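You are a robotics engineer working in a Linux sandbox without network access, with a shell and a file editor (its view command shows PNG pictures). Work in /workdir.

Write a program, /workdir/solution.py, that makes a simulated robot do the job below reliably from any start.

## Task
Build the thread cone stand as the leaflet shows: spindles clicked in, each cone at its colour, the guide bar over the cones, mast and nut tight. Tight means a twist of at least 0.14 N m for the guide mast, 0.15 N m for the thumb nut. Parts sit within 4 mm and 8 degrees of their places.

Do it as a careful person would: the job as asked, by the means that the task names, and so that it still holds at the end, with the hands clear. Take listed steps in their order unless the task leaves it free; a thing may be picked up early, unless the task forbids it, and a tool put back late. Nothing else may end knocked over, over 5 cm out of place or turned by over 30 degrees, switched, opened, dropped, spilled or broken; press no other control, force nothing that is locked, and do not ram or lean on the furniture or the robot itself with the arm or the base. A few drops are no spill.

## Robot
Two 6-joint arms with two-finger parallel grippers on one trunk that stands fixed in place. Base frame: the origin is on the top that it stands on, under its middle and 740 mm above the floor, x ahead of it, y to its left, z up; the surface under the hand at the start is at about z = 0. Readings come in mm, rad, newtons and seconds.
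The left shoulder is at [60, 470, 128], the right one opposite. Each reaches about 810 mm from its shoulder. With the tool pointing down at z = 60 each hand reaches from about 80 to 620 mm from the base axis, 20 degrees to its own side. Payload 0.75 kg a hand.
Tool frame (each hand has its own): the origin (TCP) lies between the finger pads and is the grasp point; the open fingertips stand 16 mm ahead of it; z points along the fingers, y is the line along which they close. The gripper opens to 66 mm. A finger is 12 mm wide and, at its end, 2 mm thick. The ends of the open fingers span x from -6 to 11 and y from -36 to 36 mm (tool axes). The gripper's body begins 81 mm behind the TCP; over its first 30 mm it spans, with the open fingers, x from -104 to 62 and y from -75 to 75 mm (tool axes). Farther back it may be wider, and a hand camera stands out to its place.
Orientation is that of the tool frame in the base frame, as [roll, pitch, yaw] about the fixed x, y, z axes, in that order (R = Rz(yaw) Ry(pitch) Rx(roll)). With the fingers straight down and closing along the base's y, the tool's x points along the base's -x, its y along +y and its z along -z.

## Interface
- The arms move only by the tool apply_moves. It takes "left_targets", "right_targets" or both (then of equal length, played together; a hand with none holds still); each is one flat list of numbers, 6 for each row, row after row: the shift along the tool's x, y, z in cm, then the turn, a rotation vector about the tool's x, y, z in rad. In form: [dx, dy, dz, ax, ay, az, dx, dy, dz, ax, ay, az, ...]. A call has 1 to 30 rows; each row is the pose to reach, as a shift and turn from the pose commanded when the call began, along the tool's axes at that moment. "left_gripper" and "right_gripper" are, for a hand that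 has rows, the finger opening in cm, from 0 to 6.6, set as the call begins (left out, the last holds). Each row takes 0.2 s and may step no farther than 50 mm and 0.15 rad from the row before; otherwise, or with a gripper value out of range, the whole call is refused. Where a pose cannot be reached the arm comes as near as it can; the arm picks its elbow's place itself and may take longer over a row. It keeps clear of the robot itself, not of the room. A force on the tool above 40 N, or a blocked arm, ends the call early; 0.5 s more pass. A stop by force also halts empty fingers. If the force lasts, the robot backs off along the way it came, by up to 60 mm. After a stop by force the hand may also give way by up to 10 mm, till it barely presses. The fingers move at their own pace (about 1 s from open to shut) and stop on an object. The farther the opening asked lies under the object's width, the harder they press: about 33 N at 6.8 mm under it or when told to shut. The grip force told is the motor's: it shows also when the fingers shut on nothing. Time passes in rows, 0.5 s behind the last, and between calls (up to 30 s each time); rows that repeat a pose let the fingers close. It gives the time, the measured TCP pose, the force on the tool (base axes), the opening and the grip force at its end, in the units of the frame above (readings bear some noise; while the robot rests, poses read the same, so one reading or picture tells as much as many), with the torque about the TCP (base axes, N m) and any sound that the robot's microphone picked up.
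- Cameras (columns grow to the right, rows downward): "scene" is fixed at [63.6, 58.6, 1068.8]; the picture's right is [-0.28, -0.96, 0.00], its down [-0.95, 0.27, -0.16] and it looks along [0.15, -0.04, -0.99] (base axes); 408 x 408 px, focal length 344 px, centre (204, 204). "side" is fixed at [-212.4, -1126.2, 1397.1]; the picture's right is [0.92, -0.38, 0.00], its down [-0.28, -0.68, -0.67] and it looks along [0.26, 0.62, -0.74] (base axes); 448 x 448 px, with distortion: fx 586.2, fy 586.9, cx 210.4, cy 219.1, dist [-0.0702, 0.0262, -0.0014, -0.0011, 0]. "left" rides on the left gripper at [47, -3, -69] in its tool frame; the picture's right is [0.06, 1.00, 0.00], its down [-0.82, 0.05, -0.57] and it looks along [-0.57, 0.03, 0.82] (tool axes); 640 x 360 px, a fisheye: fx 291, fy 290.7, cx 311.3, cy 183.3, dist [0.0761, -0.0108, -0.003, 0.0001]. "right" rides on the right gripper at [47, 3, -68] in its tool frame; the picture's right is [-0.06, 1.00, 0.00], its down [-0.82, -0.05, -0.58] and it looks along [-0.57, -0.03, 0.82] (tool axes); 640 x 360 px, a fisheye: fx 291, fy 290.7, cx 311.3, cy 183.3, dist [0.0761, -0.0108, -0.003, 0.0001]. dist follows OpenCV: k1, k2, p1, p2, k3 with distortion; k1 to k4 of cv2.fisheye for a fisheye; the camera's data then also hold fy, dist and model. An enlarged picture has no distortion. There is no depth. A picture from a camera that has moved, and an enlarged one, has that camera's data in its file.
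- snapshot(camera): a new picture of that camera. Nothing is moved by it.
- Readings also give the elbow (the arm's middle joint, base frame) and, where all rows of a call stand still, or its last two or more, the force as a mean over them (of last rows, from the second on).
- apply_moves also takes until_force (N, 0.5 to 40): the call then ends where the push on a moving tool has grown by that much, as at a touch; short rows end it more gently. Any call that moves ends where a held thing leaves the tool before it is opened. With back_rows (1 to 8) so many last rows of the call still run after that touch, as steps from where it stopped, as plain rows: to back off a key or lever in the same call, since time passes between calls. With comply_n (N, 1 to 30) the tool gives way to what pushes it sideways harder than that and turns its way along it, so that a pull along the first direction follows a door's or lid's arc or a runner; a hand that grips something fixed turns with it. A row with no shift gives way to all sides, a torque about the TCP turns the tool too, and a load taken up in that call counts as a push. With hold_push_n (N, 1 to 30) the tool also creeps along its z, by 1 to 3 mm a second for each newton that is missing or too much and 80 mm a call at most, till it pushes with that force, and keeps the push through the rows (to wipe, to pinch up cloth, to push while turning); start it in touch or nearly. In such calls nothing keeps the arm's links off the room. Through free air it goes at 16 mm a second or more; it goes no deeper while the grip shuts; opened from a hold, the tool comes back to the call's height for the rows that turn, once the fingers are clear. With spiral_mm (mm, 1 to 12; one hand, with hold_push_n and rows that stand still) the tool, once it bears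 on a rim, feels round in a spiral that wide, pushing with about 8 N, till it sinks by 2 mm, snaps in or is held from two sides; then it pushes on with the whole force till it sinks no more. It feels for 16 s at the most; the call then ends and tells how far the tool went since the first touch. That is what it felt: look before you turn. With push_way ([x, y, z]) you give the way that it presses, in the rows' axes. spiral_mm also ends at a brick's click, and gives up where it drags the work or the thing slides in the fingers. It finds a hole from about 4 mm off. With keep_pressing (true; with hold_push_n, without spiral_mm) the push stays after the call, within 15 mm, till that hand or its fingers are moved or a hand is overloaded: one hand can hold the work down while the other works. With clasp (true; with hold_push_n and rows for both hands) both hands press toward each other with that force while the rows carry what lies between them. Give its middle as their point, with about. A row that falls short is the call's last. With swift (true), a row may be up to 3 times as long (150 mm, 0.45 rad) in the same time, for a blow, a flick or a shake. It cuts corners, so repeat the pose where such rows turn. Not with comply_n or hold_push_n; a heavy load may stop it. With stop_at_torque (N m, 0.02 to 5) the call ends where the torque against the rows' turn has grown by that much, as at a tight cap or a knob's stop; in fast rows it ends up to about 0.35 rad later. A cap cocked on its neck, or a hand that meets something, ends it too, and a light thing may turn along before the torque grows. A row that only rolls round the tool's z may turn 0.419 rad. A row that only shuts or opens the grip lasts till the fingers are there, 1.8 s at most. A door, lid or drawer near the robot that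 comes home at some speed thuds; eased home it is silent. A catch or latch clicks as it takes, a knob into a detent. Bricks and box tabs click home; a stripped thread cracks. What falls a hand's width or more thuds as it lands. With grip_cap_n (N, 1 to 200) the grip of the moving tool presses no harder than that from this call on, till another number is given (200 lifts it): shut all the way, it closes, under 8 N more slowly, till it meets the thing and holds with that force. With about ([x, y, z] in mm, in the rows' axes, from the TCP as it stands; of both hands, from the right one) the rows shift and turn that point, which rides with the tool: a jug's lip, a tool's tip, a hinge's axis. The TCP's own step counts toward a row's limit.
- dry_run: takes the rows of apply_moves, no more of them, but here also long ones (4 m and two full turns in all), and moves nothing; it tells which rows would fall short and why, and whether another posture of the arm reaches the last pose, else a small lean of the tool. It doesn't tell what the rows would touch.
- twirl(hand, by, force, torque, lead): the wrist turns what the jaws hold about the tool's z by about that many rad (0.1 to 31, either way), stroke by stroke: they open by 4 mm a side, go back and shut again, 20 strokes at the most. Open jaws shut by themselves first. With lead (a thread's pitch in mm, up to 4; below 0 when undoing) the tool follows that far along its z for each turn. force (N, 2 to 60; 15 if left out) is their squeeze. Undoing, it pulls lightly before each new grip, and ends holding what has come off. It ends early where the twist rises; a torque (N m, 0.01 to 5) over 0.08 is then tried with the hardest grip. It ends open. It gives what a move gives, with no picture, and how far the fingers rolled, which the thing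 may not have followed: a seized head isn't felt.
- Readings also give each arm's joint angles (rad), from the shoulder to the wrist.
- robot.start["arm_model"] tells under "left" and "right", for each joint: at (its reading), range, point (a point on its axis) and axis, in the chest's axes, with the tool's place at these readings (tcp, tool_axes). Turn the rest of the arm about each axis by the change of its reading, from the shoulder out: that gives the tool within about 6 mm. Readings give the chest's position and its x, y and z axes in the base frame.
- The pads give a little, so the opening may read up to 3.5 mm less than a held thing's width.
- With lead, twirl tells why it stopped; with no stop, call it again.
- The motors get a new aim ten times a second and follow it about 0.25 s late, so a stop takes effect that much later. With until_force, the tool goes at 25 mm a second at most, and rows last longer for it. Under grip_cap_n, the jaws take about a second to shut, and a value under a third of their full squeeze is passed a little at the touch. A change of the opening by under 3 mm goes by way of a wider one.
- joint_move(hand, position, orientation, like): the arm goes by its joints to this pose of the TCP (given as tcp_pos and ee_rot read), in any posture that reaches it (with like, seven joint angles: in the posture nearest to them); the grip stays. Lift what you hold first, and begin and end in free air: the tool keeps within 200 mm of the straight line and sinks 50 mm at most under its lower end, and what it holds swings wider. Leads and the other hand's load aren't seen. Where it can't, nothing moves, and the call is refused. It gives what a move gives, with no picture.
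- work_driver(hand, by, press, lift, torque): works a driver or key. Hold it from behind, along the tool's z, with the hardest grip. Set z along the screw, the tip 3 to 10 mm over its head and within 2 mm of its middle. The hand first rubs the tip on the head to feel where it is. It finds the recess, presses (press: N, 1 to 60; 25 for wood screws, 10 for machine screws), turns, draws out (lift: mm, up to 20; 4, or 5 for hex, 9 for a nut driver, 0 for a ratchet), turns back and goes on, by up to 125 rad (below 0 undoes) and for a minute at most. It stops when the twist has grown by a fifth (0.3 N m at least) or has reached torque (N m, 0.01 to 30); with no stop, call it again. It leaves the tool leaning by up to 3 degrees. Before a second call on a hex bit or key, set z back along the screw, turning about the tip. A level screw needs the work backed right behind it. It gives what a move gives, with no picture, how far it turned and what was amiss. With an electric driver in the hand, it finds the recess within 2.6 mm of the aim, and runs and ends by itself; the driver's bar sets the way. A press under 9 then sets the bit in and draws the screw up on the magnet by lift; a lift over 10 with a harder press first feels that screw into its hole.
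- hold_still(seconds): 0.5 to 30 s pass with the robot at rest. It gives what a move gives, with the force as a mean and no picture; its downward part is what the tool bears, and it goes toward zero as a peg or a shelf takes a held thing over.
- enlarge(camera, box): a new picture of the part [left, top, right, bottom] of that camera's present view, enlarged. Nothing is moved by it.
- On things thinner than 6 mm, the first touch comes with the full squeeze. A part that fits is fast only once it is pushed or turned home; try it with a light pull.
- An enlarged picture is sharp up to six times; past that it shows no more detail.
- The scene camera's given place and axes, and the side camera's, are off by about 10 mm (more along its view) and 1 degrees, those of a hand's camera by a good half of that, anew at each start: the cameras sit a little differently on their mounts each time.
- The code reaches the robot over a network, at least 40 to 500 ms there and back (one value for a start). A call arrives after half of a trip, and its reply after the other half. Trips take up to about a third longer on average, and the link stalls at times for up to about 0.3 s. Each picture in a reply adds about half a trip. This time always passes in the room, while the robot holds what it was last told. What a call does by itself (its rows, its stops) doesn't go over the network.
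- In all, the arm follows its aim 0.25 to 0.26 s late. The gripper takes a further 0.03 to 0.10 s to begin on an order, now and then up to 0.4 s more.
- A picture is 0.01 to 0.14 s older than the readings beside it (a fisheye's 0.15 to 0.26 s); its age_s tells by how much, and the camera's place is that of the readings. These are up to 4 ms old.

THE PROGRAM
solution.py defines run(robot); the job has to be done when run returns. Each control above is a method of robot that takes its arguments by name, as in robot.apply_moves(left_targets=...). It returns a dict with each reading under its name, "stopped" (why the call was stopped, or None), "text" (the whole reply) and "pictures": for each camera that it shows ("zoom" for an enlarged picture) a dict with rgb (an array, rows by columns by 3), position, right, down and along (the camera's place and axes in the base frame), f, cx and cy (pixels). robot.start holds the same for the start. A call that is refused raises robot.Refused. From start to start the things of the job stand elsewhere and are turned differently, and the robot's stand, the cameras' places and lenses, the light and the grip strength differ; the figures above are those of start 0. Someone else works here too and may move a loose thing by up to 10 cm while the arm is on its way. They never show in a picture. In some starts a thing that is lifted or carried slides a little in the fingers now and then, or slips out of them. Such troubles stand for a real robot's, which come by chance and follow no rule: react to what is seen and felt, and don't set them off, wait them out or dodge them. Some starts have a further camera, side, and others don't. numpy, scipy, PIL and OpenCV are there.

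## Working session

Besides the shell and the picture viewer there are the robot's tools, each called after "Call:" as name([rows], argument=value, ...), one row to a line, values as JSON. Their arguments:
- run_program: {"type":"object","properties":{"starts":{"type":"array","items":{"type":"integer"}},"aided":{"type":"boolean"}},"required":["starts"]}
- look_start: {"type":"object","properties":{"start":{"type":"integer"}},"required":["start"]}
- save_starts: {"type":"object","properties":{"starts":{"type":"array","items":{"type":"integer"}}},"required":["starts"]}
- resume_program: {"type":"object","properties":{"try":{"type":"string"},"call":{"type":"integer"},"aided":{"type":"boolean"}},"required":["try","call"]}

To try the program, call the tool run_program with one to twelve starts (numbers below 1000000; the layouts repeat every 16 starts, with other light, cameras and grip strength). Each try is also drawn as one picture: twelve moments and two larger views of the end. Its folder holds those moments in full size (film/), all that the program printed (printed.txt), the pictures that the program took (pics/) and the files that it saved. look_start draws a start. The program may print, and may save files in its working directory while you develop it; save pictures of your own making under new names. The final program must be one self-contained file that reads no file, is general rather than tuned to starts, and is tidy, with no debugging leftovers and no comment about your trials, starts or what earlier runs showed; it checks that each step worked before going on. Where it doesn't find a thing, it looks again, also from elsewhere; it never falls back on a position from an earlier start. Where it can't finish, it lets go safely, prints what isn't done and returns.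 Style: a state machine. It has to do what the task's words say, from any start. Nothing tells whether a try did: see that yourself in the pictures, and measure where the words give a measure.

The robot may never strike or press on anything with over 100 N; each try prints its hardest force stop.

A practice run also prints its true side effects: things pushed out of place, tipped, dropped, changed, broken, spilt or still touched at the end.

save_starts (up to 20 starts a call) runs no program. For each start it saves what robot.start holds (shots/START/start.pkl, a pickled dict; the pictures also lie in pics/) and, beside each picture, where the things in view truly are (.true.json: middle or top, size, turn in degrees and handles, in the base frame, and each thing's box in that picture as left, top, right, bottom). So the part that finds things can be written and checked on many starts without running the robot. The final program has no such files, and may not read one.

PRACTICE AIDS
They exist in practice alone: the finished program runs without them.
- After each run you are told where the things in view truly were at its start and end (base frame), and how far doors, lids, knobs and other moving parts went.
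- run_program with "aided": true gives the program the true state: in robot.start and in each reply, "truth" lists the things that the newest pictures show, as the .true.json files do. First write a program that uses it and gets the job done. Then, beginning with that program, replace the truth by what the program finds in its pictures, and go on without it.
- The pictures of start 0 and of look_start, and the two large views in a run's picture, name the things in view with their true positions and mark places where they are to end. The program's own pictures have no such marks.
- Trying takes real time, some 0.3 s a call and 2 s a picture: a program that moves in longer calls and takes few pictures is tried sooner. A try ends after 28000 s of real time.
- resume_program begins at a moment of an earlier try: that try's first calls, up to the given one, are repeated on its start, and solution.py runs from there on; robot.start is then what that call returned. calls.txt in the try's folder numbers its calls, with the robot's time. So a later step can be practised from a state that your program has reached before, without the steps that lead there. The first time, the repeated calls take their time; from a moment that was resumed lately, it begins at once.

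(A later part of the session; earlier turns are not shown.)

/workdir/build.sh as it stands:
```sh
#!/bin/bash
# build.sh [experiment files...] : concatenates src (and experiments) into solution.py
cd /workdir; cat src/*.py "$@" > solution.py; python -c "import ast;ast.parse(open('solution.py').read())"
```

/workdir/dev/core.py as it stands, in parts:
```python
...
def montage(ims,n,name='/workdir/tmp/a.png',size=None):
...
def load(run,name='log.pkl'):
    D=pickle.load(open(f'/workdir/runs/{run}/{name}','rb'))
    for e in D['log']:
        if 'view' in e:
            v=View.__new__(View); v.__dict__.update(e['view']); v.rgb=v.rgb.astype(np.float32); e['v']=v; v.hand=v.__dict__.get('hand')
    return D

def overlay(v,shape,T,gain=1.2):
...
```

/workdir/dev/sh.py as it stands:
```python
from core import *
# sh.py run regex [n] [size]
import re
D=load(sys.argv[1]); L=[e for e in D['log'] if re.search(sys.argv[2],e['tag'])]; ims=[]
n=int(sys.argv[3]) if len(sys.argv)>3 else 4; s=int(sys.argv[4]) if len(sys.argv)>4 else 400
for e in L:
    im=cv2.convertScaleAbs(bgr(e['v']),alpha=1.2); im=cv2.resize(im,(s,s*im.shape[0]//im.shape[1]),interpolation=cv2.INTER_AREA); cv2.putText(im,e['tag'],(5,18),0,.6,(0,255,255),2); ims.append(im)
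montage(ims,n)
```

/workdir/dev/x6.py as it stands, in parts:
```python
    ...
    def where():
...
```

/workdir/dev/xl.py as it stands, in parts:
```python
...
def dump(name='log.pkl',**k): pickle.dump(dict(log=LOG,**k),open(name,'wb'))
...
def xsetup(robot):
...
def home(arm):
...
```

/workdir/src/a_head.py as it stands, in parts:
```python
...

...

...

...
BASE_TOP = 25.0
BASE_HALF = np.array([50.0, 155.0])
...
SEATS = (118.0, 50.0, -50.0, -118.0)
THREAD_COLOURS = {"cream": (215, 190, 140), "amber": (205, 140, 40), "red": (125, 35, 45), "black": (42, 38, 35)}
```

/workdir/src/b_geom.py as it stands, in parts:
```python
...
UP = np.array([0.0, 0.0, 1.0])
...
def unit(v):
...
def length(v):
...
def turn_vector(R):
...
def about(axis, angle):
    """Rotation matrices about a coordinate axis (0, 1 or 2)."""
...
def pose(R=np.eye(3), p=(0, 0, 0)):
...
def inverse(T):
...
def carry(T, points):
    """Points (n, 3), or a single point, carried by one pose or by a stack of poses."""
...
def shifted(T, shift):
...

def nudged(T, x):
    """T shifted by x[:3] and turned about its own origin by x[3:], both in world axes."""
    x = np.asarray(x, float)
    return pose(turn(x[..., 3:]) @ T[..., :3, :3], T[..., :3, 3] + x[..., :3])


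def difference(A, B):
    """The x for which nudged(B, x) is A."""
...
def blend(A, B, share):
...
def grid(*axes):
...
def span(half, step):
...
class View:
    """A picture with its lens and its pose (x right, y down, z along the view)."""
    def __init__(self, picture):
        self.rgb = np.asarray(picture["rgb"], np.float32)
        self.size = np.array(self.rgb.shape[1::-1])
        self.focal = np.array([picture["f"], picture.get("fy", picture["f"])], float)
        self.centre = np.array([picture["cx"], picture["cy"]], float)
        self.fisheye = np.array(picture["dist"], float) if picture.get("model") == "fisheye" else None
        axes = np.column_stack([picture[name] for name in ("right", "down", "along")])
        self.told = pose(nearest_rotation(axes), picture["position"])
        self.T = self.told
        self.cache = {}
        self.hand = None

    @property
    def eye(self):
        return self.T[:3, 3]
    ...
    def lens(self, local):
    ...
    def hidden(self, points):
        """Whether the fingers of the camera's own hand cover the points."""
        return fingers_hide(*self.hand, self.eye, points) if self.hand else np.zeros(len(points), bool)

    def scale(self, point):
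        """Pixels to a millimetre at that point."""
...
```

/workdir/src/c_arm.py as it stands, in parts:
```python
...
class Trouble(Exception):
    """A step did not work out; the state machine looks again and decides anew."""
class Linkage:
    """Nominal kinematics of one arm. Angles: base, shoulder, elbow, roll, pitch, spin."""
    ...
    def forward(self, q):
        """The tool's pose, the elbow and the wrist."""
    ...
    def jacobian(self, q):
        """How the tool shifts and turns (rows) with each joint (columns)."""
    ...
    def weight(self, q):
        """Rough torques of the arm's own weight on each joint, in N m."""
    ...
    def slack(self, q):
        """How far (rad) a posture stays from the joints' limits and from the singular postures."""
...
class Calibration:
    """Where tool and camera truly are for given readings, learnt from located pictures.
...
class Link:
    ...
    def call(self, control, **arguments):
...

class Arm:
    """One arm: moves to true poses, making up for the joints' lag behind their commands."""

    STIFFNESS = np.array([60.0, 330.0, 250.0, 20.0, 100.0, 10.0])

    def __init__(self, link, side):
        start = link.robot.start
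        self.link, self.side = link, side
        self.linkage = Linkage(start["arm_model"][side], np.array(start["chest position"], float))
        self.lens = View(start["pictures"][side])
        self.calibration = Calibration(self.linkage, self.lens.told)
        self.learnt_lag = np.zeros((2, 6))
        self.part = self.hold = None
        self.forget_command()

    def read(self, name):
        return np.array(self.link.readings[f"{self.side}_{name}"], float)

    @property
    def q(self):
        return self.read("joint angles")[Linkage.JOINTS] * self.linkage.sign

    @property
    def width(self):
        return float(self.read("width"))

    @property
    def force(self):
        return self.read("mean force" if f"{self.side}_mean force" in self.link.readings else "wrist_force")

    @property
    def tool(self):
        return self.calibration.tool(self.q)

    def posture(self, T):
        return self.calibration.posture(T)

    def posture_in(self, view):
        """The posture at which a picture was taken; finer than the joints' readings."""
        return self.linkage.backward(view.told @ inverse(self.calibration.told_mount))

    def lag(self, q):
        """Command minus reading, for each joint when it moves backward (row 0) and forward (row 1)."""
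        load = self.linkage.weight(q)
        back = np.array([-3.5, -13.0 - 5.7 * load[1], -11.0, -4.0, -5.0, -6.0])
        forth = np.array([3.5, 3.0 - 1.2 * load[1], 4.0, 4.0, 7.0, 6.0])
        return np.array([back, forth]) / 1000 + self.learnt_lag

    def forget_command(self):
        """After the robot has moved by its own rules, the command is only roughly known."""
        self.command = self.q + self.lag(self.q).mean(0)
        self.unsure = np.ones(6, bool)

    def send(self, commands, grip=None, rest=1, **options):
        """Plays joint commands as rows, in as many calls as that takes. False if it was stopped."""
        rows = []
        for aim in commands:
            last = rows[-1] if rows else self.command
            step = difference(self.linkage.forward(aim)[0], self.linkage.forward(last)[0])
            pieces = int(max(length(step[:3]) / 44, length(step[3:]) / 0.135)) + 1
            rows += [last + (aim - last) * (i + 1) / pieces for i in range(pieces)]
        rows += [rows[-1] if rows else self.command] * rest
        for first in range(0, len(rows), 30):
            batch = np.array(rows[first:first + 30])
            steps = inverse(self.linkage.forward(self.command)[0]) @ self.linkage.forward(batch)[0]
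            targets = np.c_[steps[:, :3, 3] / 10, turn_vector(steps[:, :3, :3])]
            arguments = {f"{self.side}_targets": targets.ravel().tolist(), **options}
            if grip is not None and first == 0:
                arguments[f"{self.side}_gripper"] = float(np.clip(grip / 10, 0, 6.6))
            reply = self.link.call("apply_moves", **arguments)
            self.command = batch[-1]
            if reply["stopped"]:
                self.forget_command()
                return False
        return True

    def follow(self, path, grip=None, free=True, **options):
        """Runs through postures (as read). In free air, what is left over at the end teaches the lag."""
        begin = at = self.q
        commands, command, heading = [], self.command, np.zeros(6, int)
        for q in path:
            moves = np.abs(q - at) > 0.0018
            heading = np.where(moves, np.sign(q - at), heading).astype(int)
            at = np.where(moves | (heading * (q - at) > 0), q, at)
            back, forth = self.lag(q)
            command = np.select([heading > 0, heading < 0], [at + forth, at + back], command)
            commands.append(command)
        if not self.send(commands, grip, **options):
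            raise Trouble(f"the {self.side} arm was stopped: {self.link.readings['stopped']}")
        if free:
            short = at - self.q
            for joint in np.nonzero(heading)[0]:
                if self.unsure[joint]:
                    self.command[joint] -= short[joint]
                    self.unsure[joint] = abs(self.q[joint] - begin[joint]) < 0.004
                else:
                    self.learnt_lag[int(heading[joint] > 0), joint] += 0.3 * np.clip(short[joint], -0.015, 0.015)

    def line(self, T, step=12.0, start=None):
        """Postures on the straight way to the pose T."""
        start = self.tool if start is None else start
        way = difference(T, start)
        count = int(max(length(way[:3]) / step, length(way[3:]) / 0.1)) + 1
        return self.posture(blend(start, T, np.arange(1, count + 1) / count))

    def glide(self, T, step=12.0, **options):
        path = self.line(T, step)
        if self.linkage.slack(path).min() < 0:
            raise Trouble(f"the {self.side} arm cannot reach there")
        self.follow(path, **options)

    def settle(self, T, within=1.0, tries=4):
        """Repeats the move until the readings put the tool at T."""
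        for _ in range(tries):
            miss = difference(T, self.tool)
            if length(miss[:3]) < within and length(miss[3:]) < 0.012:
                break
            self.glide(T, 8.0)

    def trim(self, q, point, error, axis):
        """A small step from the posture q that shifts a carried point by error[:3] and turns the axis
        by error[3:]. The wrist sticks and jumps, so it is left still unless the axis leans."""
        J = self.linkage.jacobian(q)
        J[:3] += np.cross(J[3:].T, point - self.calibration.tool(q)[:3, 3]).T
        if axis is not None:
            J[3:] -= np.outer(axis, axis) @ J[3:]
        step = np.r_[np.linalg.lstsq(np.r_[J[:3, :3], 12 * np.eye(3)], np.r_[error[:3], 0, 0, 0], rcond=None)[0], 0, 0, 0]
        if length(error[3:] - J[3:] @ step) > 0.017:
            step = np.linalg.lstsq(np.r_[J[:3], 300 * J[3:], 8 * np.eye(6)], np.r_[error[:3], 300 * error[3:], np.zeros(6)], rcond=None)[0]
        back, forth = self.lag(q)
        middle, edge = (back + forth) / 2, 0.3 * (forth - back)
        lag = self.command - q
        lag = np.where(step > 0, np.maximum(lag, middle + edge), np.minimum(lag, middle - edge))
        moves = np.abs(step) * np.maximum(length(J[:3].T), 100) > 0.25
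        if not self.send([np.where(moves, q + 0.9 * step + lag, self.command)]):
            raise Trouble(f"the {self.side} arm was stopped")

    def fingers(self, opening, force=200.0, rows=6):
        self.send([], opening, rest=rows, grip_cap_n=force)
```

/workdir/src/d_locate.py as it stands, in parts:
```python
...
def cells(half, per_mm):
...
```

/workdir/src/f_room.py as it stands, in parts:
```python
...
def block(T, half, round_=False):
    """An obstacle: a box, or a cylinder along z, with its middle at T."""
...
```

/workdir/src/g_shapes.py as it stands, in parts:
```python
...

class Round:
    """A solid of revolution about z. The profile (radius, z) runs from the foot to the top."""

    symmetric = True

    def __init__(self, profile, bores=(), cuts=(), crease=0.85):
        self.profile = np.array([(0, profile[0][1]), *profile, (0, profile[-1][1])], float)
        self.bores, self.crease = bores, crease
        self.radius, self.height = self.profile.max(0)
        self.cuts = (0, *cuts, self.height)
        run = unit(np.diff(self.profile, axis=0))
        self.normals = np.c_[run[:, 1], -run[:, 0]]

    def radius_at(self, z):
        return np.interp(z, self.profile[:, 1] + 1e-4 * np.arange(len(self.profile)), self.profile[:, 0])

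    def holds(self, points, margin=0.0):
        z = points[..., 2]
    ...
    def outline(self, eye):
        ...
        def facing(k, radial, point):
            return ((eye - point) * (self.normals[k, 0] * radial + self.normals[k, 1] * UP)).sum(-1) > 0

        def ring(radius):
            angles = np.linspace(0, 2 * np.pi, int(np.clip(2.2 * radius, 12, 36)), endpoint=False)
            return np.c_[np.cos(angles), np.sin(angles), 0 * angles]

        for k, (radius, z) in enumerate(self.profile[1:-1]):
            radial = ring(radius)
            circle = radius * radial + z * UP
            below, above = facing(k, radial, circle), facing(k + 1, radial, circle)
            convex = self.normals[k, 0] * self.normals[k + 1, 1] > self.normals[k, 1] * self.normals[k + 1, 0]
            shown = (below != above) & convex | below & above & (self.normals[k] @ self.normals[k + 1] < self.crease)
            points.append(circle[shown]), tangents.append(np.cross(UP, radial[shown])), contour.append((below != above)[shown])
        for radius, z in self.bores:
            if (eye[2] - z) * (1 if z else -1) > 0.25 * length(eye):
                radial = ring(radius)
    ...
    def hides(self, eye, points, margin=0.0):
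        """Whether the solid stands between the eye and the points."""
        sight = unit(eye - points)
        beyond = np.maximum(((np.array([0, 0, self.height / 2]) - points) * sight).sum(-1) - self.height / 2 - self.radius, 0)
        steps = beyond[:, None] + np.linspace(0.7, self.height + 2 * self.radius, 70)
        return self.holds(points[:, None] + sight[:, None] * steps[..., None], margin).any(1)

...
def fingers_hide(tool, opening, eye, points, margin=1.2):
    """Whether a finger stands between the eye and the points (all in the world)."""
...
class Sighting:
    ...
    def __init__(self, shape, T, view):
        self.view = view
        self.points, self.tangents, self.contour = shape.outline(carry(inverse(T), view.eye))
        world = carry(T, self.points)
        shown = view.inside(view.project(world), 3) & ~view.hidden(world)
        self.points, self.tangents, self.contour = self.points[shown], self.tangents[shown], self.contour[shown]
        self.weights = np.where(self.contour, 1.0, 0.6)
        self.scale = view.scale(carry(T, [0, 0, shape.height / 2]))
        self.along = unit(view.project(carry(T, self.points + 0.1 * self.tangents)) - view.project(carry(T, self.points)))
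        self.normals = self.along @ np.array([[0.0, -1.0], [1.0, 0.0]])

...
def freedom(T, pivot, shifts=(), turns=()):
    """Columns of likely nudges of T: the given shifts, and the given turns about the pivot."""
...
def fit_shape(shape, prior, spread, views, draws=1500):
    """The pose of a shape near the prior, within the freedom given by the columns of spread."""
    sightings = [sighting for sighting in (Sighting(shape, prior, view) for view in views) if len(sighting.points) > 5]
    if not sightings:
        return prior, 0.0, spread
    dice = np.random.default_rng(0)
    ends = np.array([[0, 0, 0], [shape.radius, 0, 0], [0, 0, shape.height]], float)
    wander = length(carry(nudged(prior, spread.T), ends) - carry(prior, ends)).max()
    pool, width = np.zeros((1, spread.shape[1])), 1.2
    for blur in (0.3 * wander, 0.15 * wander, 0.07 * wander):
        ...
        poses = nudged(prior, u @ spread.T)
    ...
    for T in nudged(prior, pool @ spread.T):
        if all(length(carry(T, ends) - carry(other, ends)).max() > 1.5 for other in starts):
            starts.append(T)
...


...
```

```bash
cd /workdir && python - <<'E'
import re
s=open('src/c_arm.py').read()
i=s.index('class Arm:')
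s=s[:i]+'''class Arm:
    """One arm: moves to true poses, making up for the joints' lag behind their commands."""

    STIFFNESS = np.array([60.0, 330.0, 250.0, 20.0, 100.0, 10.0])
    READING_NOISE = np.r_[[0.12] * 3, [0.0009] * 3, [0.0005] * 6]

    def __init__(self, link, side):
        start = link.robot.start
        self.link, self.side = link, side
        self.linkage = Linkage(start["arm_model"][side], np.array(start["chest position"], float))
        self.lens = View(start["pictures"][side])
        self.calibration = Calibration(self.linkage, self.lens.told)
        self.correction = np.eye(4)
        self.learnt_lag = np.zeros((2, 6))
        self.newest = (None, None)
        self.forget_command()

    def read(self, name):
        return np.array(self.link.readings[f"{self.side}_{name}"], float)

    @property
    def q(self):
        """The posture: the joints' coarse readings, refined by the tool's."""
        if self.newest[0] is not self.link.readings:
            q = self.read("joint angles")[Linkage.JOINTS] * self.linkage.sign
            told = pose(Rotation.from_euler("xyz", self.read("ee_rot")).as_matrix(), self.read("tcp_pos"))
            misfit = np.r_[difference(told, self.linkage.forward(q)[0]), np.zeros(6)] / self.READING_NOISE
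            J = np.r_[self.linkage.jacobian(q), np.eye(6)] / self.READING_NOISE[:, None]
            self.newest = (self.link.readings, q + np.linalg.lstsq(J, misfit, rcond=None)[0])
        return self.newest[1].copy()

    @property
    def width(self):
        return float(self.read("width"))

    @property
    def force(self):
        return self.read("wrist_force")

    @property
    def tool(self):
        return self.tool_at(self.q)

    def tool_at(self, q):
        return self.correction @ self.calibration.tool(q)

    def posture(self, T):
        return self.calibration.posture(inverse(self.correction) @ T)

    def lag(self, q):
        """Command minus reading, for each joint when it moves backward (row 0) and forward (row 1)."""
        load = self.linkage.weight(q)
        back = np.array([-3.5, -13.0 - 5.7 * load[1], -11.0, -4.0, -5.0, -6.0])
        forth = np.array([3.5, 3.0 - 1.2 * load[1], 2.0, 4.0, 7.0, 6.0])
        return np.array([back, forth]) / 1000 + self.learnt_lag

    def forget_command(self):
        """After the robot has moved by its own rules, the command is only roughly known."""
        self.middle = self.lag(self.q).mean(0)
        self.command = self.relaxed = self.q + self.middle
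        self.command_known = False

    def renew_command(self):
        """Sets the command anew where the arm stands. Only for free air."""
        self.forget_command()
        T = self.linkage.forward(self.command)[0]
        self.link.call("joint_move", hand=self.side, position=T[:3, 3].tolist(),
                       orientation=Rotation.from_matrix(T[:3, :3]).as_euler("xyz").tolist(),
                       like=np.insert(self.command * self.linkage.sign, 2, 0).tolist())
        self.command_known = True

    def send(self, commands, grip=None, rest=1, **options):
        """Plays joint commands as rows, in as many calls as that takes. False if it was stopped."""
        rows = []
        for aim in commands:
            last = rows[-1] if rows else self.command
            step = difference(self.linkage.forward(aim)[0], self.linkage.forward(last)[0])
            pieces = int(max(length(step[:3]) / 44, length(step[3:]) / 0.135)) + 1
            rows += [last + (aim - last) * (i + 1) / pieces for i in range(pieces)]
        rows += [rows[-1] if rows else self.command] * rest
        for first in range(0, len(rows), 30):
            batch = np.array(rows[first:first + 30])
            steps = inverse(self.linkage.forward(self.command)[0]) @ self.linkage.forward(batch)[0]
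            targets = np.c_[steps[:, :3, 3] / 10, turn_vector(steps[:, :3, :3])]
            arguments = {f"{self.side}_targets": targets.ravel().tolist(), **options}
            if grip is not None and first == 0:
                arguments[f"{self.side}_gripper"] = float(np.clip(grip / 10, 0, 6.6))
            reply = self.link.call("apply_moves", **arguments)
            self.command = batch[-1]
            if reply["stopped"]:
                self.forget_command()
                return False
        return True

    def follow(self, path, grip=None, free=True, **options):
        """Runs through postures (as read). In free air, what is left over at the end teaches the lag."""
        at = self.q
        commands, command, heading = [], self.command, np.zeros(6, int)
        for q in path:
            moves = np.abs(q - at) > 0.0018
            heading = np.where(moves, np.sign(q - at), heading).astype(int)
            at = np.where(moves | (heading * (q - at) > 0), q, at)
            back, forth = self.lag(q)
            command = np.select([heading > 0, heading < 0], [at + forth, at + back], command)
            commands.append(command)
        if not self.send(commands, grip, **options):
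            raise Trouble(f"the {self.side} arm was stopped: {self.link.readings['stopped']}")
        if free and self.command_known:
            for joint in np.nonzero(heading)[0]:
                self.learnt_lag[int(heading[joint] > 0), joint] += 0.25 * np.clip((at - self.q)[joint], -0.01, 0.01)
        lag = self.lag(self.q)
        self.middle = lag.mean(0)
        if free:
            self.middle = np.where(heading, (self.middle + self.command - self.q - heading * (lag[1] - lag[0]) / 2) / 2, self.middle)
        self.relaxed = self.q + self.middle

    def line(self, T, step=12.0):
        """Postures on the straight way to the pose T."""
        way = difference(T, self.tool)
        count = int(max(length(way[:3]) / step, length(way[3:]) / 0.1)) + 1
        return self.posture(blend(self.tool, T, np.arange(1, count + 1) / count))

    def glide(self, T, step=12.0, **options):
        path = self.line(T, step)
        if self.linkage.slack(path).min() < 0 or np.abs(np.diff(np.r_[[self.q], path], axis=0)).max() > 0.6:
            raise Trouble(f"the {self.side} arm cannot reach there")
        self.follow(path, **options)

    def steer(self, point, shift, twist=np.zeros(3), push=0.0):
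        """One small step that shifts a point (given in the tool's frame) and presses down on it.
        The wrist sticks and jumps, so it joins in only to turn the tool by a notable twist."""
        q = self.q
        J = self.linkage.jacobian(q)
        J[:3] += np.cross(J[3:].T, self.tool[:3, :3] @ point).T
        joints = 6 if length(twist) > 0.02 else 3
        weights = np.r_[1, 1, 1, 200, 200, 200][:joints]
        step = np.zeros(6)
        step[:joints] = 0.8 * np.linalg.lstsq(np.r_[J[:joints, :joints] * weights[:, None], 10 * np.eye(joints)],
                                              np.r_[np.r_[shift, twist][:joints] * weights, np.zeros(joints)], rcond=None)[0]
        load = -push * J[2] / 1000 / self.STIFFNESS
        back, forth = self.lag(q)
        way = np.clip(np.r_[(step + load)[:3], step[3:]] * np.maximum(length(J[:3].T), 150) / 0.7, -1, 1)
        self.relaxed = np.where(np.arange(6) < joints, q + step + self.middle, self.relaxed)
        if not self.send([self.relaxed + load + 0.33 * way * (forth - back)], rest=0):
            raise Trouble(f"the {self.side} arm was stopped: {self.link.readings['stopped']}")
        if not push:
            self.middle[:joints] += 0.5 * np.clip(step - (self.q - q), -0.004, 0.004)[:joints]

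    def fingers(self, opening, force=200.0, rows=6):
        self.send([], opening, rest=rows, grip_cap_n=force)
'''
open('src/c_arm.py','w').write(s)
E
cat > dev/x10.py <<'E'
def run(robot):
    link,arms,bench=xsetup(robot); a=arms['left']; a.renew_command(); home(arms['right']); R=[]; K=[]; dice=np.random.default_rng(0)
    try:
      for q in ([-1.3,.35,1.3,.6,.9,-1.3],[-.9,.0,1.6,0,1.55,0],[-.5,-.5,2.3,-.3,1.1,1.]):
        q=np.array(q); a.follow(a.q+(q-a.q)*np.linspace(0,1,21)[1:,None]); T0=a.tool; pt=np.array([15.,0,40]); print(T0[:3,3])
        a.steer(pt,np.zeros(3)); c0=a.command.copy()
        for j in range(6):
            for sg in (1,-1):
                c=c0.copy(); c[j]+=sg*[.004,.008,.005,.006,.006,.006][j]; a.send([c],rest=5); K.append((a.command.copy(),a.q,a.read('wrist_force'),a.read('ft_torque')))
        if len(K)==12: print([k for k in link.readings if k.startswith('left') or 'mean' in k], link.readings['text'][-200:])
        for trial in range(8):
            T=nudged(T0,np.r_[dice.normal(size=3)*15,0,0,0]); goal=carry(T,pt)
            a.glide(shifted(T,25*UP)); a.glide(shifted(T,5*UP),5); E=[]
            for i in range(22):
                e=goal-carry(a.tool,pt); E.append(e); h=-e[2]
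                if h<-1.5: break
                off=length(e[:2]); want=h-1.6 if off<.5+.3*max(h,0) else max(h,1.5) if h<4 else 4
                a.steer(pt,np.r_[e[:2],want-h])
            E=np.array(E); R.append(E); print(len(E),'arr',E[0],' '.join(f'{length(e[:2]):.1f}/{-e[2]:.1f}' for e in E[1:]))
    finally: pickle.dump((R,K),open('sys.pkl','wb'))
E
./build.sh dev/xl.py dev/x10.py
```

```text
(no output)
```

Call:
run_program(starts=[4], aided=true)

```text
start 4: the program ran to its end; ended at 479 s after 369 calls; force stops 0; side effects: none; picture: runs/020_start4/film.png
truly, at the start (base frame, mm): cone adapter middle [491.0, 309.0, 26.0], turned -25.0 degrees; cone adapter middle [343.0, 454.0, 26.0], turned 137.0 degrees; cone adapter middle [340.0, 389.0, 26.0], turned 25.0 degrees; cone adapter middle [115.0, 344.0, 17.0], turned -176.0 degrees; overlocker cone middle [123.0, -311.0, 41.0], turned -87.0 degrees; overlocker cone middle [365.0, -244.0, 50.0], turned -22.0 degrees; overlocker cone middle [282.0, -202.0, 50.0], turned 35.0 degrees; overlocker cone middle [350.0, -165.0, 50.0], turned -90.0 degrees; thread guide bar middle [455.0, 50.0, 24.0], turned -90.0 degrees; steel spindle middle [260.0, 412.0, 53.0], turned -90.0 degrees; steel spindle middle [260.0, 367.0, 53.0], turned -90.0 degrees; steel spindle middle [260.0, 322.0, 53.0], turned -90.0 degrees; steel spindle middle [260.0, 277.0, 53.0], turned -90.0 degrees; guide mast middle [440.0, 250.0, 93.0], turned -90.0 degrees; thumb nut middle [475.0, -138.0, 17.0], turned -176.0 degrees; cone stand base middle [320.0, 60.0, 23.0], turned -90.0 degrees
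truly, at the end (base frame, mm): cone adapter middle [491.0, 309.0, 26.0], turned -25.0 degrees; cone adapter middle [343.0, 454.0, 26.0], turned 137.0 degrees; cone adapter middle [340.0, 389.0, 26.0], turned 25.0 degrees; cone adapter middle [115.0, 344.0, 17.0], turned -176.0 degrees; overlocker cone middle [123.0, -311.0, 41.0], turned -87.0 degrees; overlocker cone middle [365.0, -244.0, 50.0], turned -22.0 degrees; overlocker cone middle [282.0, -202.0, 50.0], turned 35.0 degrees; overlocker cone middle [350.0, -165.0, 50.0], turned -90.0 degrees; thread guide bar middle [455.0, 50.0, 24.0], turned -90.0 degrees; steel spindle middle [260.0, 412.0, 53.0], turned -90.0 degrees; steel spindle middle [260.0, 367.0, 53.0], turned -90.0 degrees; steel spindle middle [260.0, 322.0, 53.0], turned -90.0 degrees; steel spindle middle [260.0, 277.0, 53.0], turned -90.0 degrees; guide mast middle [440.0, 250.0, 93.0], turned -90.0 degrees; thumb nut middle [475.0, -138.0, 17.0], turned -176.0 degrees; cone stand base middle [320.0, 60.0, 23.0], turned -90.0 degrees
.4/2.2 0.4/0.7 0.9/-2.3
14 arr [-0.2  0.1 -2.9] 0.0/2.5 0.2/2.4 0.2/2.3 0.2/2.1 0.2/1.8 0.2/1.4 0.1/1.2 1.3/0.2 0.7/0.4 1.3/1.8 0.8/2.4 0.4/1.3 0.5/-2.1
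19 arr [ 0.2  0.7 -5.7] 0.6/5.2 0.2/4.8 0.1/4.3 0.5/2.7 0.6/2.5 0.7/2.2 0.4/2.4 0.6/2.0 1.5/-0.6 0.2/-0.3 1.0/0.2 0.8/0.3 0.7/0.3 0.4/0.5 0.3/0.7 0.3/-0.4 0.2/-1.4 0.5/-1.8
15 arr [ 0.2 -0.3 -4.9] 0.3/4.7 0.2/4.9 0.3/4.8 0.3/4.5 0.2/4.3 0.2/3.9 0.1/3.6 0.1/3.2 0.1/2.7 0.3/2.4 0.6/1.6 0.5/1.2 0.3/-0.8 1.2/-3.3
13 arr [-1.5 -0.2 -5.5] 0.8/4.3 0.8/2.8 0.7/2.7 0.6/2.8 0.4/2.9 0.7/0.9 0.3/-0.3 0.1/0.1 0.1/-0.1 0.2/-0.5 0.3/-0.8 0.4/-2.2
15 arr [ 0.3  0.2 -7.2] 0.5/3.1 1.0/2.4 1.1/2.2 1.3/2.0 0.6/2.4 0.6/2.5 0.2/2.0 0.2/0.9 0.2/0.6 0.5/0.1 0.6/-0.4 0.6/-0.6 0.3/-0.1 0.2/-2.1
[283.7 188.2 222.1]
10 arr [-1.  -0.5 -3.9] 1.2/3.6 0.4/3.5 0.3/3.4 0.6/2.0 0.5/1.8 0.4/1.6 0.3/-0.5 0.3/-0.9 0.4/-2.3
13 arr [ 0.1  0.3 -6.5] 1.1/5.9 0.0/5.8 0.2/5.2 0.1/4.7 0.2/2.8 0.2/2.1 0.2/1.7 0.1/0.8 0.0/0.6 0.1/-0.0 0.1/-1.4 0.2/-3.0
11 arr [-0.1 -0.4 -5.3] 0.5/4.6 0.5/4.4 0.6/3.6 0.4/3.1 0.2/2.9 0.2/2.7 0.2/0.9 0.5/0.1 0.1/-1.0 0.2/-2.5
11 arr [ 0.3 -0.6 -6.4] 1.1/6.1 1.0/5.9 0.4/5.0 0.4/3.9 0.3/3.5 0.3/1.5 0.3/0.7 0.3/0.2 0.2/-0.8 0.2/-1.6
11 arr [ 0.4  0.6 -5.8] 0.3/5.1 0.7/4.7 0.3/4.4 0.6/3.3 0.7/3.1 0.3/1.7 0.3/-0.3 0.4/-0.9 0.4/-1.1 0.3/-2.0
22 arr [-0.5 -0.1 -5.8] 0.8/3.9 1.0/3.5 0.5/3.2 0.7/3.1 0.6/1.7 0.6/1.2 0.3/0.1 0.4/-0.5 0.5/-1.3 0.4/-1.3 1.2/-1.2 0.8/-0.5 0.9/-0.3 0.8/-0.3 0.7/-0.4 0.6/-0.4 0.4/-0.2 0.5/-1.3 0.5/-1.3 0.3/-0.9 0.3/-0.9
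10 arr [-0.4 -0.4 -5.1] 0.7/4.6 1.5/4.3 0.8/3.8 0.1/3.7 0.1/3.3 0.2/1.8 0.4/0.3 0.3/-0.6 0.2/-1.8
11 arr [-0.7  1.1 -4.4] 0.7/3.8 1.0/2.8 0.3/2.5 0.4/1.3 0.4/1.2 0.2/1.1 0.2/-0.0 0.2/-0.8 0.2/-1.3 0.4/-1.6
[256.3 303.7 167.4]
11 arr [-0.3 -0.8 -4.9] 1.2/3.9 0.5/3.7 0.5/2.3 0.5/1.3 0.4/1.1 0.0/-0.7 0.7/-1.4 0.6/-1.4 0.5/-1.4 0.2/-1.7
9 arr [ 0.3  0.6 -5.4] 0.5/4.4 0.1/4.0 0.4/2.8 0.5/2.4 0.5/1.5 0.3/-0.9 0.1/-1.5 0.3/-2.8
10 arr [-0.4 -1.6 -4.4] 1.2/2.5 0.3/2.0 0.4/0.7 0.2/-0.5 0.7/-1.3 0.4/0.1 0.2/-0.2 0.2/-0.5 0.1/-2.7
8 arr [ 0.3  0.8 -4.8] 0.2/4.1 0.4/3.5 0.1/1.6 0.2/1.5 0.2/0.3 0.3/-0.6 0.3/-1.5
10 arr [ 1.   0.5 -4.8] 0.6/3.1 0.3/2.9 0.3/2.8 0.9/1.3 0.7/1.3 0.2/0.4 0.3/-0.5 0.2/-0.9 0.4/-1.7
13 arr [-0.1  0.3 -5.3] 0.4/4.8 0.3/4.1 0.3/3.5 0.3/2.9 0.3/0.7 0.5/-0.6 0.5/-0.4 0.5/-0.2 0.3/-0.1 0.1/-1.2 0.4/-1.4 0.5/-2.7
9 arr [ 0.1  0.3 -5.2] 0.2/5.0 0.1/4.8 0.1/3.4 0.0/2.0 0.3/0.8 0.3/-0.6 0.3/-1.2 0.3/-1.5
8 arr [ 0.8  1.3 -4.7] 0.7/4.1 0.3/3.8 0.5/3.3 0.5/2.2 0.4/1.3 0.2/0.4 0.1/-1.5
```

```bash
cd /workdir/dev; head -c 900 ../runs/020_start4/printed.txt; python - <<'E'
from core import *
R,K=pickle.load(open('../runs/020_start4/sys.pkl','rb'))
s=pickle.load(open('../shots/4/start.pkl','rb')); L=Linkage(s['arm_model']['left'],np.array(s['chest position']))
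lag=np.array([k[0]-k[1] for k in K]); tau=np.array([(L.jacobian(k[1])*np.r_[[1e-3]*3,1,1,1][:,None]).T@np.r_[k[2],k[3]] for k in K])
for p in range(3):
    l=lag[12*p:12*p+12]; t=tau[12*p:12*p+12]
    print([ (round(np.polyfit(l[:,j],t[:,j],1)[0]), round(np.corrcoef(l[:,j],t[:,j])[0,1],2)) for j in range(6)])
    print(' lag',l.mean(0)*1e3,'tau',t.mean(0),'load',L.weight(K[12*p][1]))
E
```

```text
[297.7 -57.3 227.6]
['left_tcp_pos', 'left_ee_rot', 'left_wrist_force', 'left_mean force', 'left_ft_torque', 'left_width', 'left_finger_force', 'left_joint angles', 'left_elbow', 'right_mean force', "left joints allow a turn about the tool's z of"] 3]
right_elbow: [-2.0, -397.1, 417.9]
left joints allow a turn about the tool's z of: [4.363, -1.745]
chest position: [-0.0, 0.0, 128.1]
chest axes: [[1.0, 0.0, 0.0], [0.0, 1.0, 0.0], [0.0, 0.0, 1.0]]
19 arr [ 0.2 -0.4 -4. ] 0.4/3.4 0.4/3.3 0.6/2.5 0.3/2.2 0.4/1.9 0.4/1.8 0.3/1.7 0.4/1.5 0.3/1.2 0.6/-0.1 1.4/-0.7 0.6/-0.1 0.5/2.5 0.4/2.6 0.4/2.4 0.3/1.1 0.2/-0.8 0.6/-3.3
15 arr [-0.4 -0.2 -2.9] 1.0/2.6 1.0/4.7 0.3/2.0 0.7/1.2 1.2/0.7 0.2/2.3 0.2/2.4 0.3/1.9 0.3/1.7 0.2/0.1 0.3/-0.3 0.3/-0.6 0.4/-0.9 0.0/-2.5
12 arr [-1.2 -0.8 -5.4] 1.1/4.9 0.9/4.4 0.4/4.4 0.1/4.5 0.4/4.6 0.3/3.4 0.3/3.0 0.1/2.8 0.4/2.2 0.4/0.7 0.9/-2.3
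14 arr [-0.2  0.1 -2.9] [(-290, np.float64(-0.54)), (-51, np.float64(-0.31)), (-249, np.float64(-0.58)), (-15, np.float64(-0.32)), (-92, np.float64(-0.34)), (-1, np.float64(-0.06))]
 lag [  1.13 -26.17  -4.69   5.37  -2.79  -0.92] tau [-0.13  0.43  0.02 -0.04 -0.18 -0.  ] load [ 0.    6.54  3.65 -0.38  0.33  0.  ]
[(15, np.float64(0.13)), (-5, np.float64(-0.06)), (-194, np.float64(-0.57)), (-17, np.float64(-0.43)), (-52, np.float64(-0.38)), (-1, np.float64(-0.1))]
 lag [ -0.41 -16.05  -6.94   0.71   0.12  -1.45] tau [ 0.03  0.16 -0.01  0.01 -0.08 -0.01] load [ 0.    4.42  3.34 -0.    0.11  0.  ]
[(-10, np.float64(-0.11)), (-16, np.float64(-0.3)), (-131, np.float64(-0.58)), (-28, np.float64(-0.52)), (-47, np.float64(-0.41)), (4, np.float64(0.48))]
 lag [-1.49 -7.42 -7.8  -2.36 -0.92 -2.42] tau [ 0.02  0.11  0.03  0.02 -0.04 -0.  ] load [0.   1.74 3.38 0.26 0.21 0.  ]
```

```bash
cd /workdir/dev && python - <<'E'
from core import *
D=load('016_start4'); L=D['log']
for a,b in zip(L,L[1:]):
    if b['v'].fisheye is None: print(b['tag'],difference(b['v'].told,a['v'].told).round(4),b['v'].focal,b['v'].centre,b['v'].size)
D=load('010_start5'); print([e['tag'] for e in D['log']])
E
python sh.py 010_start5 '(bar|nut).*z' 4 400
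```

```text
s0_overz [-0.1  0.1  0.  -0.   0.   0. ] [897.5 897.5] [365.  640.6] [640 640]
s0_upz [ 0.1 -0.1  0.2 -0.  -0.   0. ] [604.2 604.2] [327.6 410.1] [640 640]
s0_h1z [0.1 0.  0.  0.  0.  0. ] [596.1 596.1] [319.3 404.1] [640 640]
s0_tz [ 0.1 -0.1  0.1 -0.  -0.   0. ] [1328.9 1328.9] [287.8 899.9] [640 640]
s0_pz [ 0.1  0.  -0.1  0.  -0.  -0. ] [1328.9 1328.9] [287.8 899.9] [640 640]
['scene', 'cal0', 'cal1', 'cal2', 'cal3', 'cal4', 'cal5', 'lyingend0', 'lyingend0z', 'lyingend1', 'lyingend1z', 'lyingend2', 'lyingend2z', 'lyingend3', 'lyingend3z', 'nut25', 'nut25z', 'hole75', 'hole75z', 'barmid30', 'barmid30z', 'barend30', 'barend30z', 'lying75', 'lying75z', 'lying25', 'lying25z', 'cone70', 'cone70z', 'cone15', 'cone15z', 'cal0', 'cal1', 'cal2', 'cal3', 'cal4', 'cal5', 'mastfoot25', 'mastfoot25z', 'masttop10', 'masttop10z', 'masttop60', 'masttop60z', 'spintop10', 'spintop10z', 'rack40', 'rack40z', 'rackend30', 'rackend30z', 'adapter75', 'adapter75z', 'adapter20', 'adapter20z', 'leaning30', 'leaning30z']
```

View /workdir/tmp/a.png

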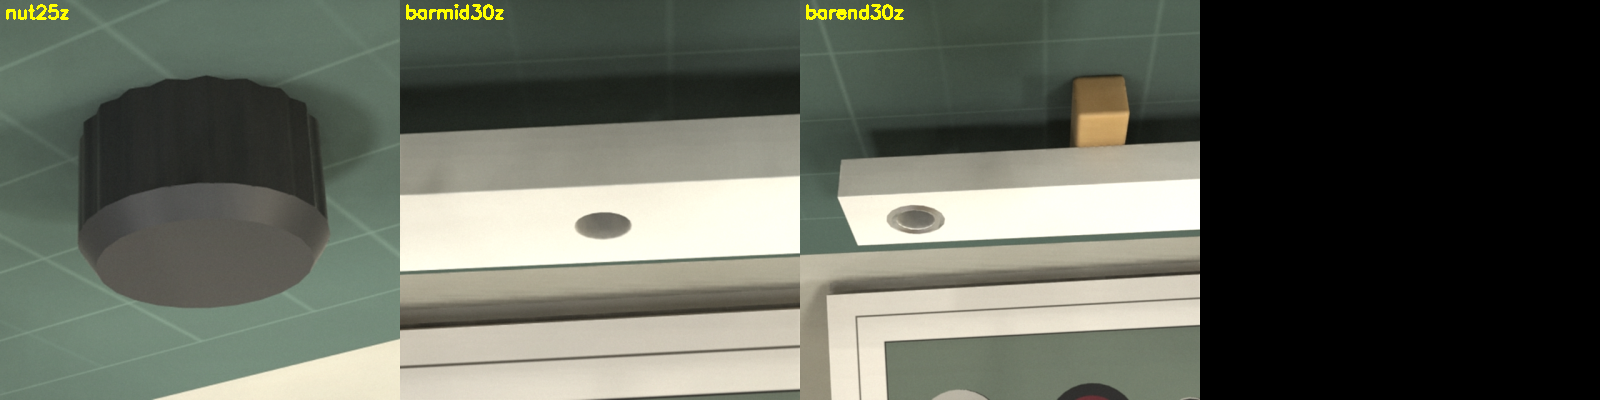

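```bash
cd /workdir
python - <<'E'
s=open('src/b_geom.py').read()
s=s.replace('''        self.hand = None

''','''        self.hand = None
        self.covers = []

''')
s=s.replace('''        """Whether the fingers of the camera's own hand cover the points."""
        return fingers_hide(*self.hand, self.eye, points) if self.hand else np.zeros(len(points), bool)
''','''        """Whether the fingers of the camera's own hand, or one of the covering solids, hide the points."""
        hidden = fingers_hide(*self.hand, self.eye, points) if self.hand else np.zeros(len(points), bool)
        sight = unit(points - self.eye)
        for shape, T in self.covers:
            near = ~hidden & (length(np.cross(sight, carry(T, shape.middle) - self.eye)) < shape.reach + 1)
            if near.any():
                hidden[near] = shape.hides(carry(inverse(T), self.eye), carry(inverse(T), points[near]), 0.3)
        return hidden
''')
s=s.replace('''def nudged(T, x):''','''def backed(T, distance):
    """The tool's pose drawn back along its fingers."""
    return T @ pose(p=-distance * UP)


def nudged(T, x):''')
open('src/b_geom.py','w').write(s)

s=open('src/g_shapes.py').read()
s=s.replace('''class Round:
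    """A solid of revolution about z. The profile (radius, z) runs from the foot to the top."""

    symmetric = True

    def __init__(self, profile, bores=(), cuts=(), crease=0.85):
        self.profile = np.array([(0, profile[0][1]), *profile, (0, profile[-1][1])], float)
        self.bores, self.crease = bores, crease
        self.radius, self.height = self.profile.max(0)
        self.cuts''','''class Solid:
    """A shape that stands on its origin. It looks the same after each of its turns about z."""

    def __init__(self, radius, height, turns):
        self.radius, self.height = radius, height
        self.middle, self.reach = UP * height / 2, np.hypot(radius, height / 2)
        self.turns = pose(about(2, turns))

    def resting(self, x, y, level, azimuth=0.0, tilt=0.0):
        """Its pose on a level surface with its middle over x, y and its top tilted toward the azimuth."""
        R = about(2, azimuth) @ about(1, tilt)
        return pose(R, np.r_[np.array([x, y]) - (R @ self.middle)[:2], level - (self.corners @ R[2]).min()])

    def apart(self, A, B):
        """How far the solid's ends lie apart in two poses."""
        return length(carry(A, self.ends) - carry(B, self.ends)).max(-1)


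class Slab(Solid):
    """A box that is long in y, with rings (y, radius) drawn on its top."""

    def __init__(self, width, long, height, rings=()):
        super().__init__(np.hypot(width, long) / 2, height, [0, np.pi])
        self.half, self.rings = np.array([width, long, height]) / 2, rings
        self.corners = self.middle + grid(*[(-1, 1)] * 3) * self.half
        self.ends = np.array([(0, -long / 2, 0), (0, long / 2, 0), (0, 0, height)], float)

    def radius_at(self, z):
        return self.half[0] + 0 * z

    def outline(self, eye):
        points, tangents, contour = [], [], []
        seen = np.sign(eye - self.middle) * (np.abs(eye - self.middle) > self.half)
        for along in range(3):
            i, j = (along + 1) % 3, (along + 2) % 3
            count = int(np.clip(2 * self.half[along] / 2.5, 2, 44))
            for a, b in grid((-1, 1), (-1, 1)):
                if seen[i] == a or seen[j] == b:
                    run = np.zeros((count, 3))
                    run[:, along], run[:, i], run[:, j] = cells(1, count / 2), a, b
                    points.append(self.middle + run * self.half), tangents.append(np.eye(3)[along] + 0 * run)
                    contour.append(np.full(count, (seen[i] == a) != (seen[j] == b)))
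        for y, radius in self.rings if eye[2] > self.height + 0.2 * length(eye) else ():
            radial = ring(16)
            points.append(radius * radial + (0, y, self.height)), tangents.append(np.cross(UP, radial))
            contour.append(np.ones(16, bool))
        return (np.concatenate(column) for column in (points, tangents, contour))

    def hides(self, eye, points, margin=0.0):
        sight = unit(eye - points) + 1e-9
        low, high = ((self.middle + side * (self.half + margin) - points) / sight for side in (-1, 1))
        enters, leaves = np.minimum(low, high).max(1), np.maximum(low, high).min(1)
        return (leaves > np.maximum(enters, 0.7)) & (enters < length(eye - points))

    def blocks(self, T):
        return [block(T @ pose(p=self.middle), self.half)]

    def balls(self):
        radius = 1.2 * self.half[2]
        spots = grid(np.array([-1, 1]) * (self.half[0] - 0.7 * radius), span(self.half[1] - radius, 12), [self.half[2]])
        return np.c_[spots, np.full(len(spots), radius)]


def ring(count):
    angles = np.linspace(0, 2 * np.pi, int(count), endpoint=False)
    return np.c_[np.cos(angles), np.sin(angles), 0 * angles]


class Round(Solid):
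    """A solid of revolution about z. The profile (radius, z) runs from the foot to the top."""

    def __init__(self, profile, bores=(), cuts=(), crease=0.85):
        self.profile = np.array([(0, profile[0][1]), *profile, (0, profile[-1][1])], float)
        super().__init__(*self.profile.max(0), np.arange(36) * np.pi / 18)
        self.bores, self.crease = bores, crease
        self.corners = np.array([(side * radius, 0, z) for radius, z in self.profile for side in (-1, 1)])
        self.ends = np.outer([0, self.height], UP)
        self.cuts''')
s=s.replace('''        def ring(radius):
            angles = np.linspace(0, 2 * np.pi, int(np.clip(2.2 * radius, 12, 36)), endpoint=False)
            return np.c_[np.cos(angles), np.sin(angles), 0 * angles]

''','')
s=s.replace("radial = ring(radius)","radial = ring(np.clip(2.2 * radius, 12, 36))")
s=s.replace('''        beyond = np.maximum(((np.array([0, 0, self.height / 2]) - points) * sight).sum(-1) - self.height / 2 - self.radius, 0)
        steps = beyond[:, None] + np.linspace(0.7, self.height + 2 * self.radius, 70)
        return self.holds(points[:, None] + sight[:, None] * steps[..., None], margin).any(1)''','''        beyond = np.maximum(((self.middle - points) * sight).sum(-1) - self.reach, 0)
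        steps = np.minimum(beyond[:, None] + np.linspace(0.7, 2 * self.reach, 70), length(eye - points)[:, None])
        return self.holds(points[:, None] + sight[:, None] * steps[..., None], margin).any(1)''')
s=s.replace("self.scale = view.scale(carry(T, [0, 0, shape.height / 2]))","self.scale = view.scale(np.median(world[shown], 0) if shown.any() else T[:3, 3])")
s=s.replace('''    ends = np.array([[0, 0, 0], [shape.radius, 0, 0], [0, 0, shape.height]], float)
    wander = length(carry(nudged(prior, spread.T), ends) - carry(prior, ends)).max()
''','''    wander = shape.apart(nudged(prior, spread.T), prior).max()
''')
s=s.replace("if all(length(carry(T, ends) - carry(other, ends)).max() > 1.5 for other in starts):","if all(shape.apart(T, other) > 1.5 for other in starts):")
s+='''BAR = Slab(20, 264, 8.5, [(0, 3.6)] + [(y, 6) for y in SEATS])
RACK = Slab(28, 171, 20, [(y, 4) for y in RACK_HOLES])
BASE = Slab(*2 * BASE_HALF, BASE_TOP)
STUD = Round([(4, 0), (4, 9.5), (3, 11)])
'''
open('src/g_shapes.py','w').write(s)
s=open('src/a_head.py').read()
s=s.replace("THREAD_COLOURS","RACK_HOLES = (-67.5, -22.5, 22.5, 67.5)\nTHREAD_COLOURS")
open('src/a_head.py','w').write(s)
E
cd dev; sed -i "s/v.hand=v.__dict__.get('hand')/v.hand=v.__dict__.get('hand'); v.covers=v.__dict__.get('covers',[])/" core.py; python - <<'E'
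from core import *
D=load('010_start5'); L={e['tag']:e for e in D['log']}
import json
th=json.load(open(glob.glob('../shots/5/pics/*scene.true.json')[0]))['things']; b=[t for t in th if 'bar' in t['name']][0]; print(b); sp=[t['centre'] for t in th if 'spindle' in t['name']]; print(sp)
V=[L[k]['v'] for k in ('barmid30z','barend30z','hole75z')]
for h in (7.5,8,8.5,9):
  for r in (3.3,3.6,4):
    S=Slab(20,264,h,[(0,r)]+[(y,6) for y in SEATS]); T=pose(p=(*b['centre'][:2],19)); 
    T2,s,_=fit_shape(S,T,freedom(T,T[:3,3],np.eye(3)*1.5,np.eye(3)*.01),V[:2]); print(h,r,round(s,2),T2[:3,3]-T[:3,3])
S=Slab(20,264,8,[(0,3.6)]+[(y,6) for y in SEATS]); ims=[]
for v in V:
    T2,s,_=fit_shape(S,T,freedom(T,T[:3,3],np.eye(3)*1.5,np.eye(3)*.01),[v]); ims.append(overlay(v,S,T2,.9))
for k in ('rack40z','rackend30z'):
    v=L[k]['v']; T=pose(p=(*np.mean(sp,0)[:2],9)); T2,s,_=fit_shape(RACK,T,freedom(T,T[:3,3],np.eye(3)*1.5,np.eye(3)*.01),[v]); ims.append(overlay(v,RACK,T2,1)); print(s,T2[:3,3]-T[:3,3])
montage(ims,3,size=(530,530))
E
```

```text
{'name': 'thread guide bar', 'centre': [455.0, -50.0, 24.0], 'size': [264.0, 20.0, 9.0], 'yaw': -90.0, 'tilt': 0, 'foot_top_z': [19.0, 28.0], 'box': [148, 121, 238, 133]}
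[[260.0, 312.0, 53.0], [260.0, 267.0, 53.0], [260.0, 222.0, 53.0], [260.0, 177.0, 53.0]]
7.5 3.3 0.64 [0.12 0.48 1.72]
7.5 3.6 0.63 [0.89 0.28 1.31]
7.5 4 0.58 [-0.32  0.74  1.95]
8 3.3 0.65 [0.05 0.48 1.26]
8 3.6 0.65 [0.63 0.32 0.95]
8 4 0.58 [-0.51  0.77  1.54]
8.5 3.3 0.65 [-0.59  0.54  1.08]
8.5 3.6 0.62 [-0.1   0.42  0.82]
8.5 4 0.64 [-2.56  1.22  2.1 ]
9 3.3 0.79 [0.27 0.49 0.16]
9 3.6 0.79 [ 0.58  0.35 -0.  ]
9 4 0.71 [-0.05  0.7   0.33]
0.6848344168574045 [ 0.87 -0.83 -0.3 ]
0.7665287588923403 [ 0.77 -0.74 -0.06]
```

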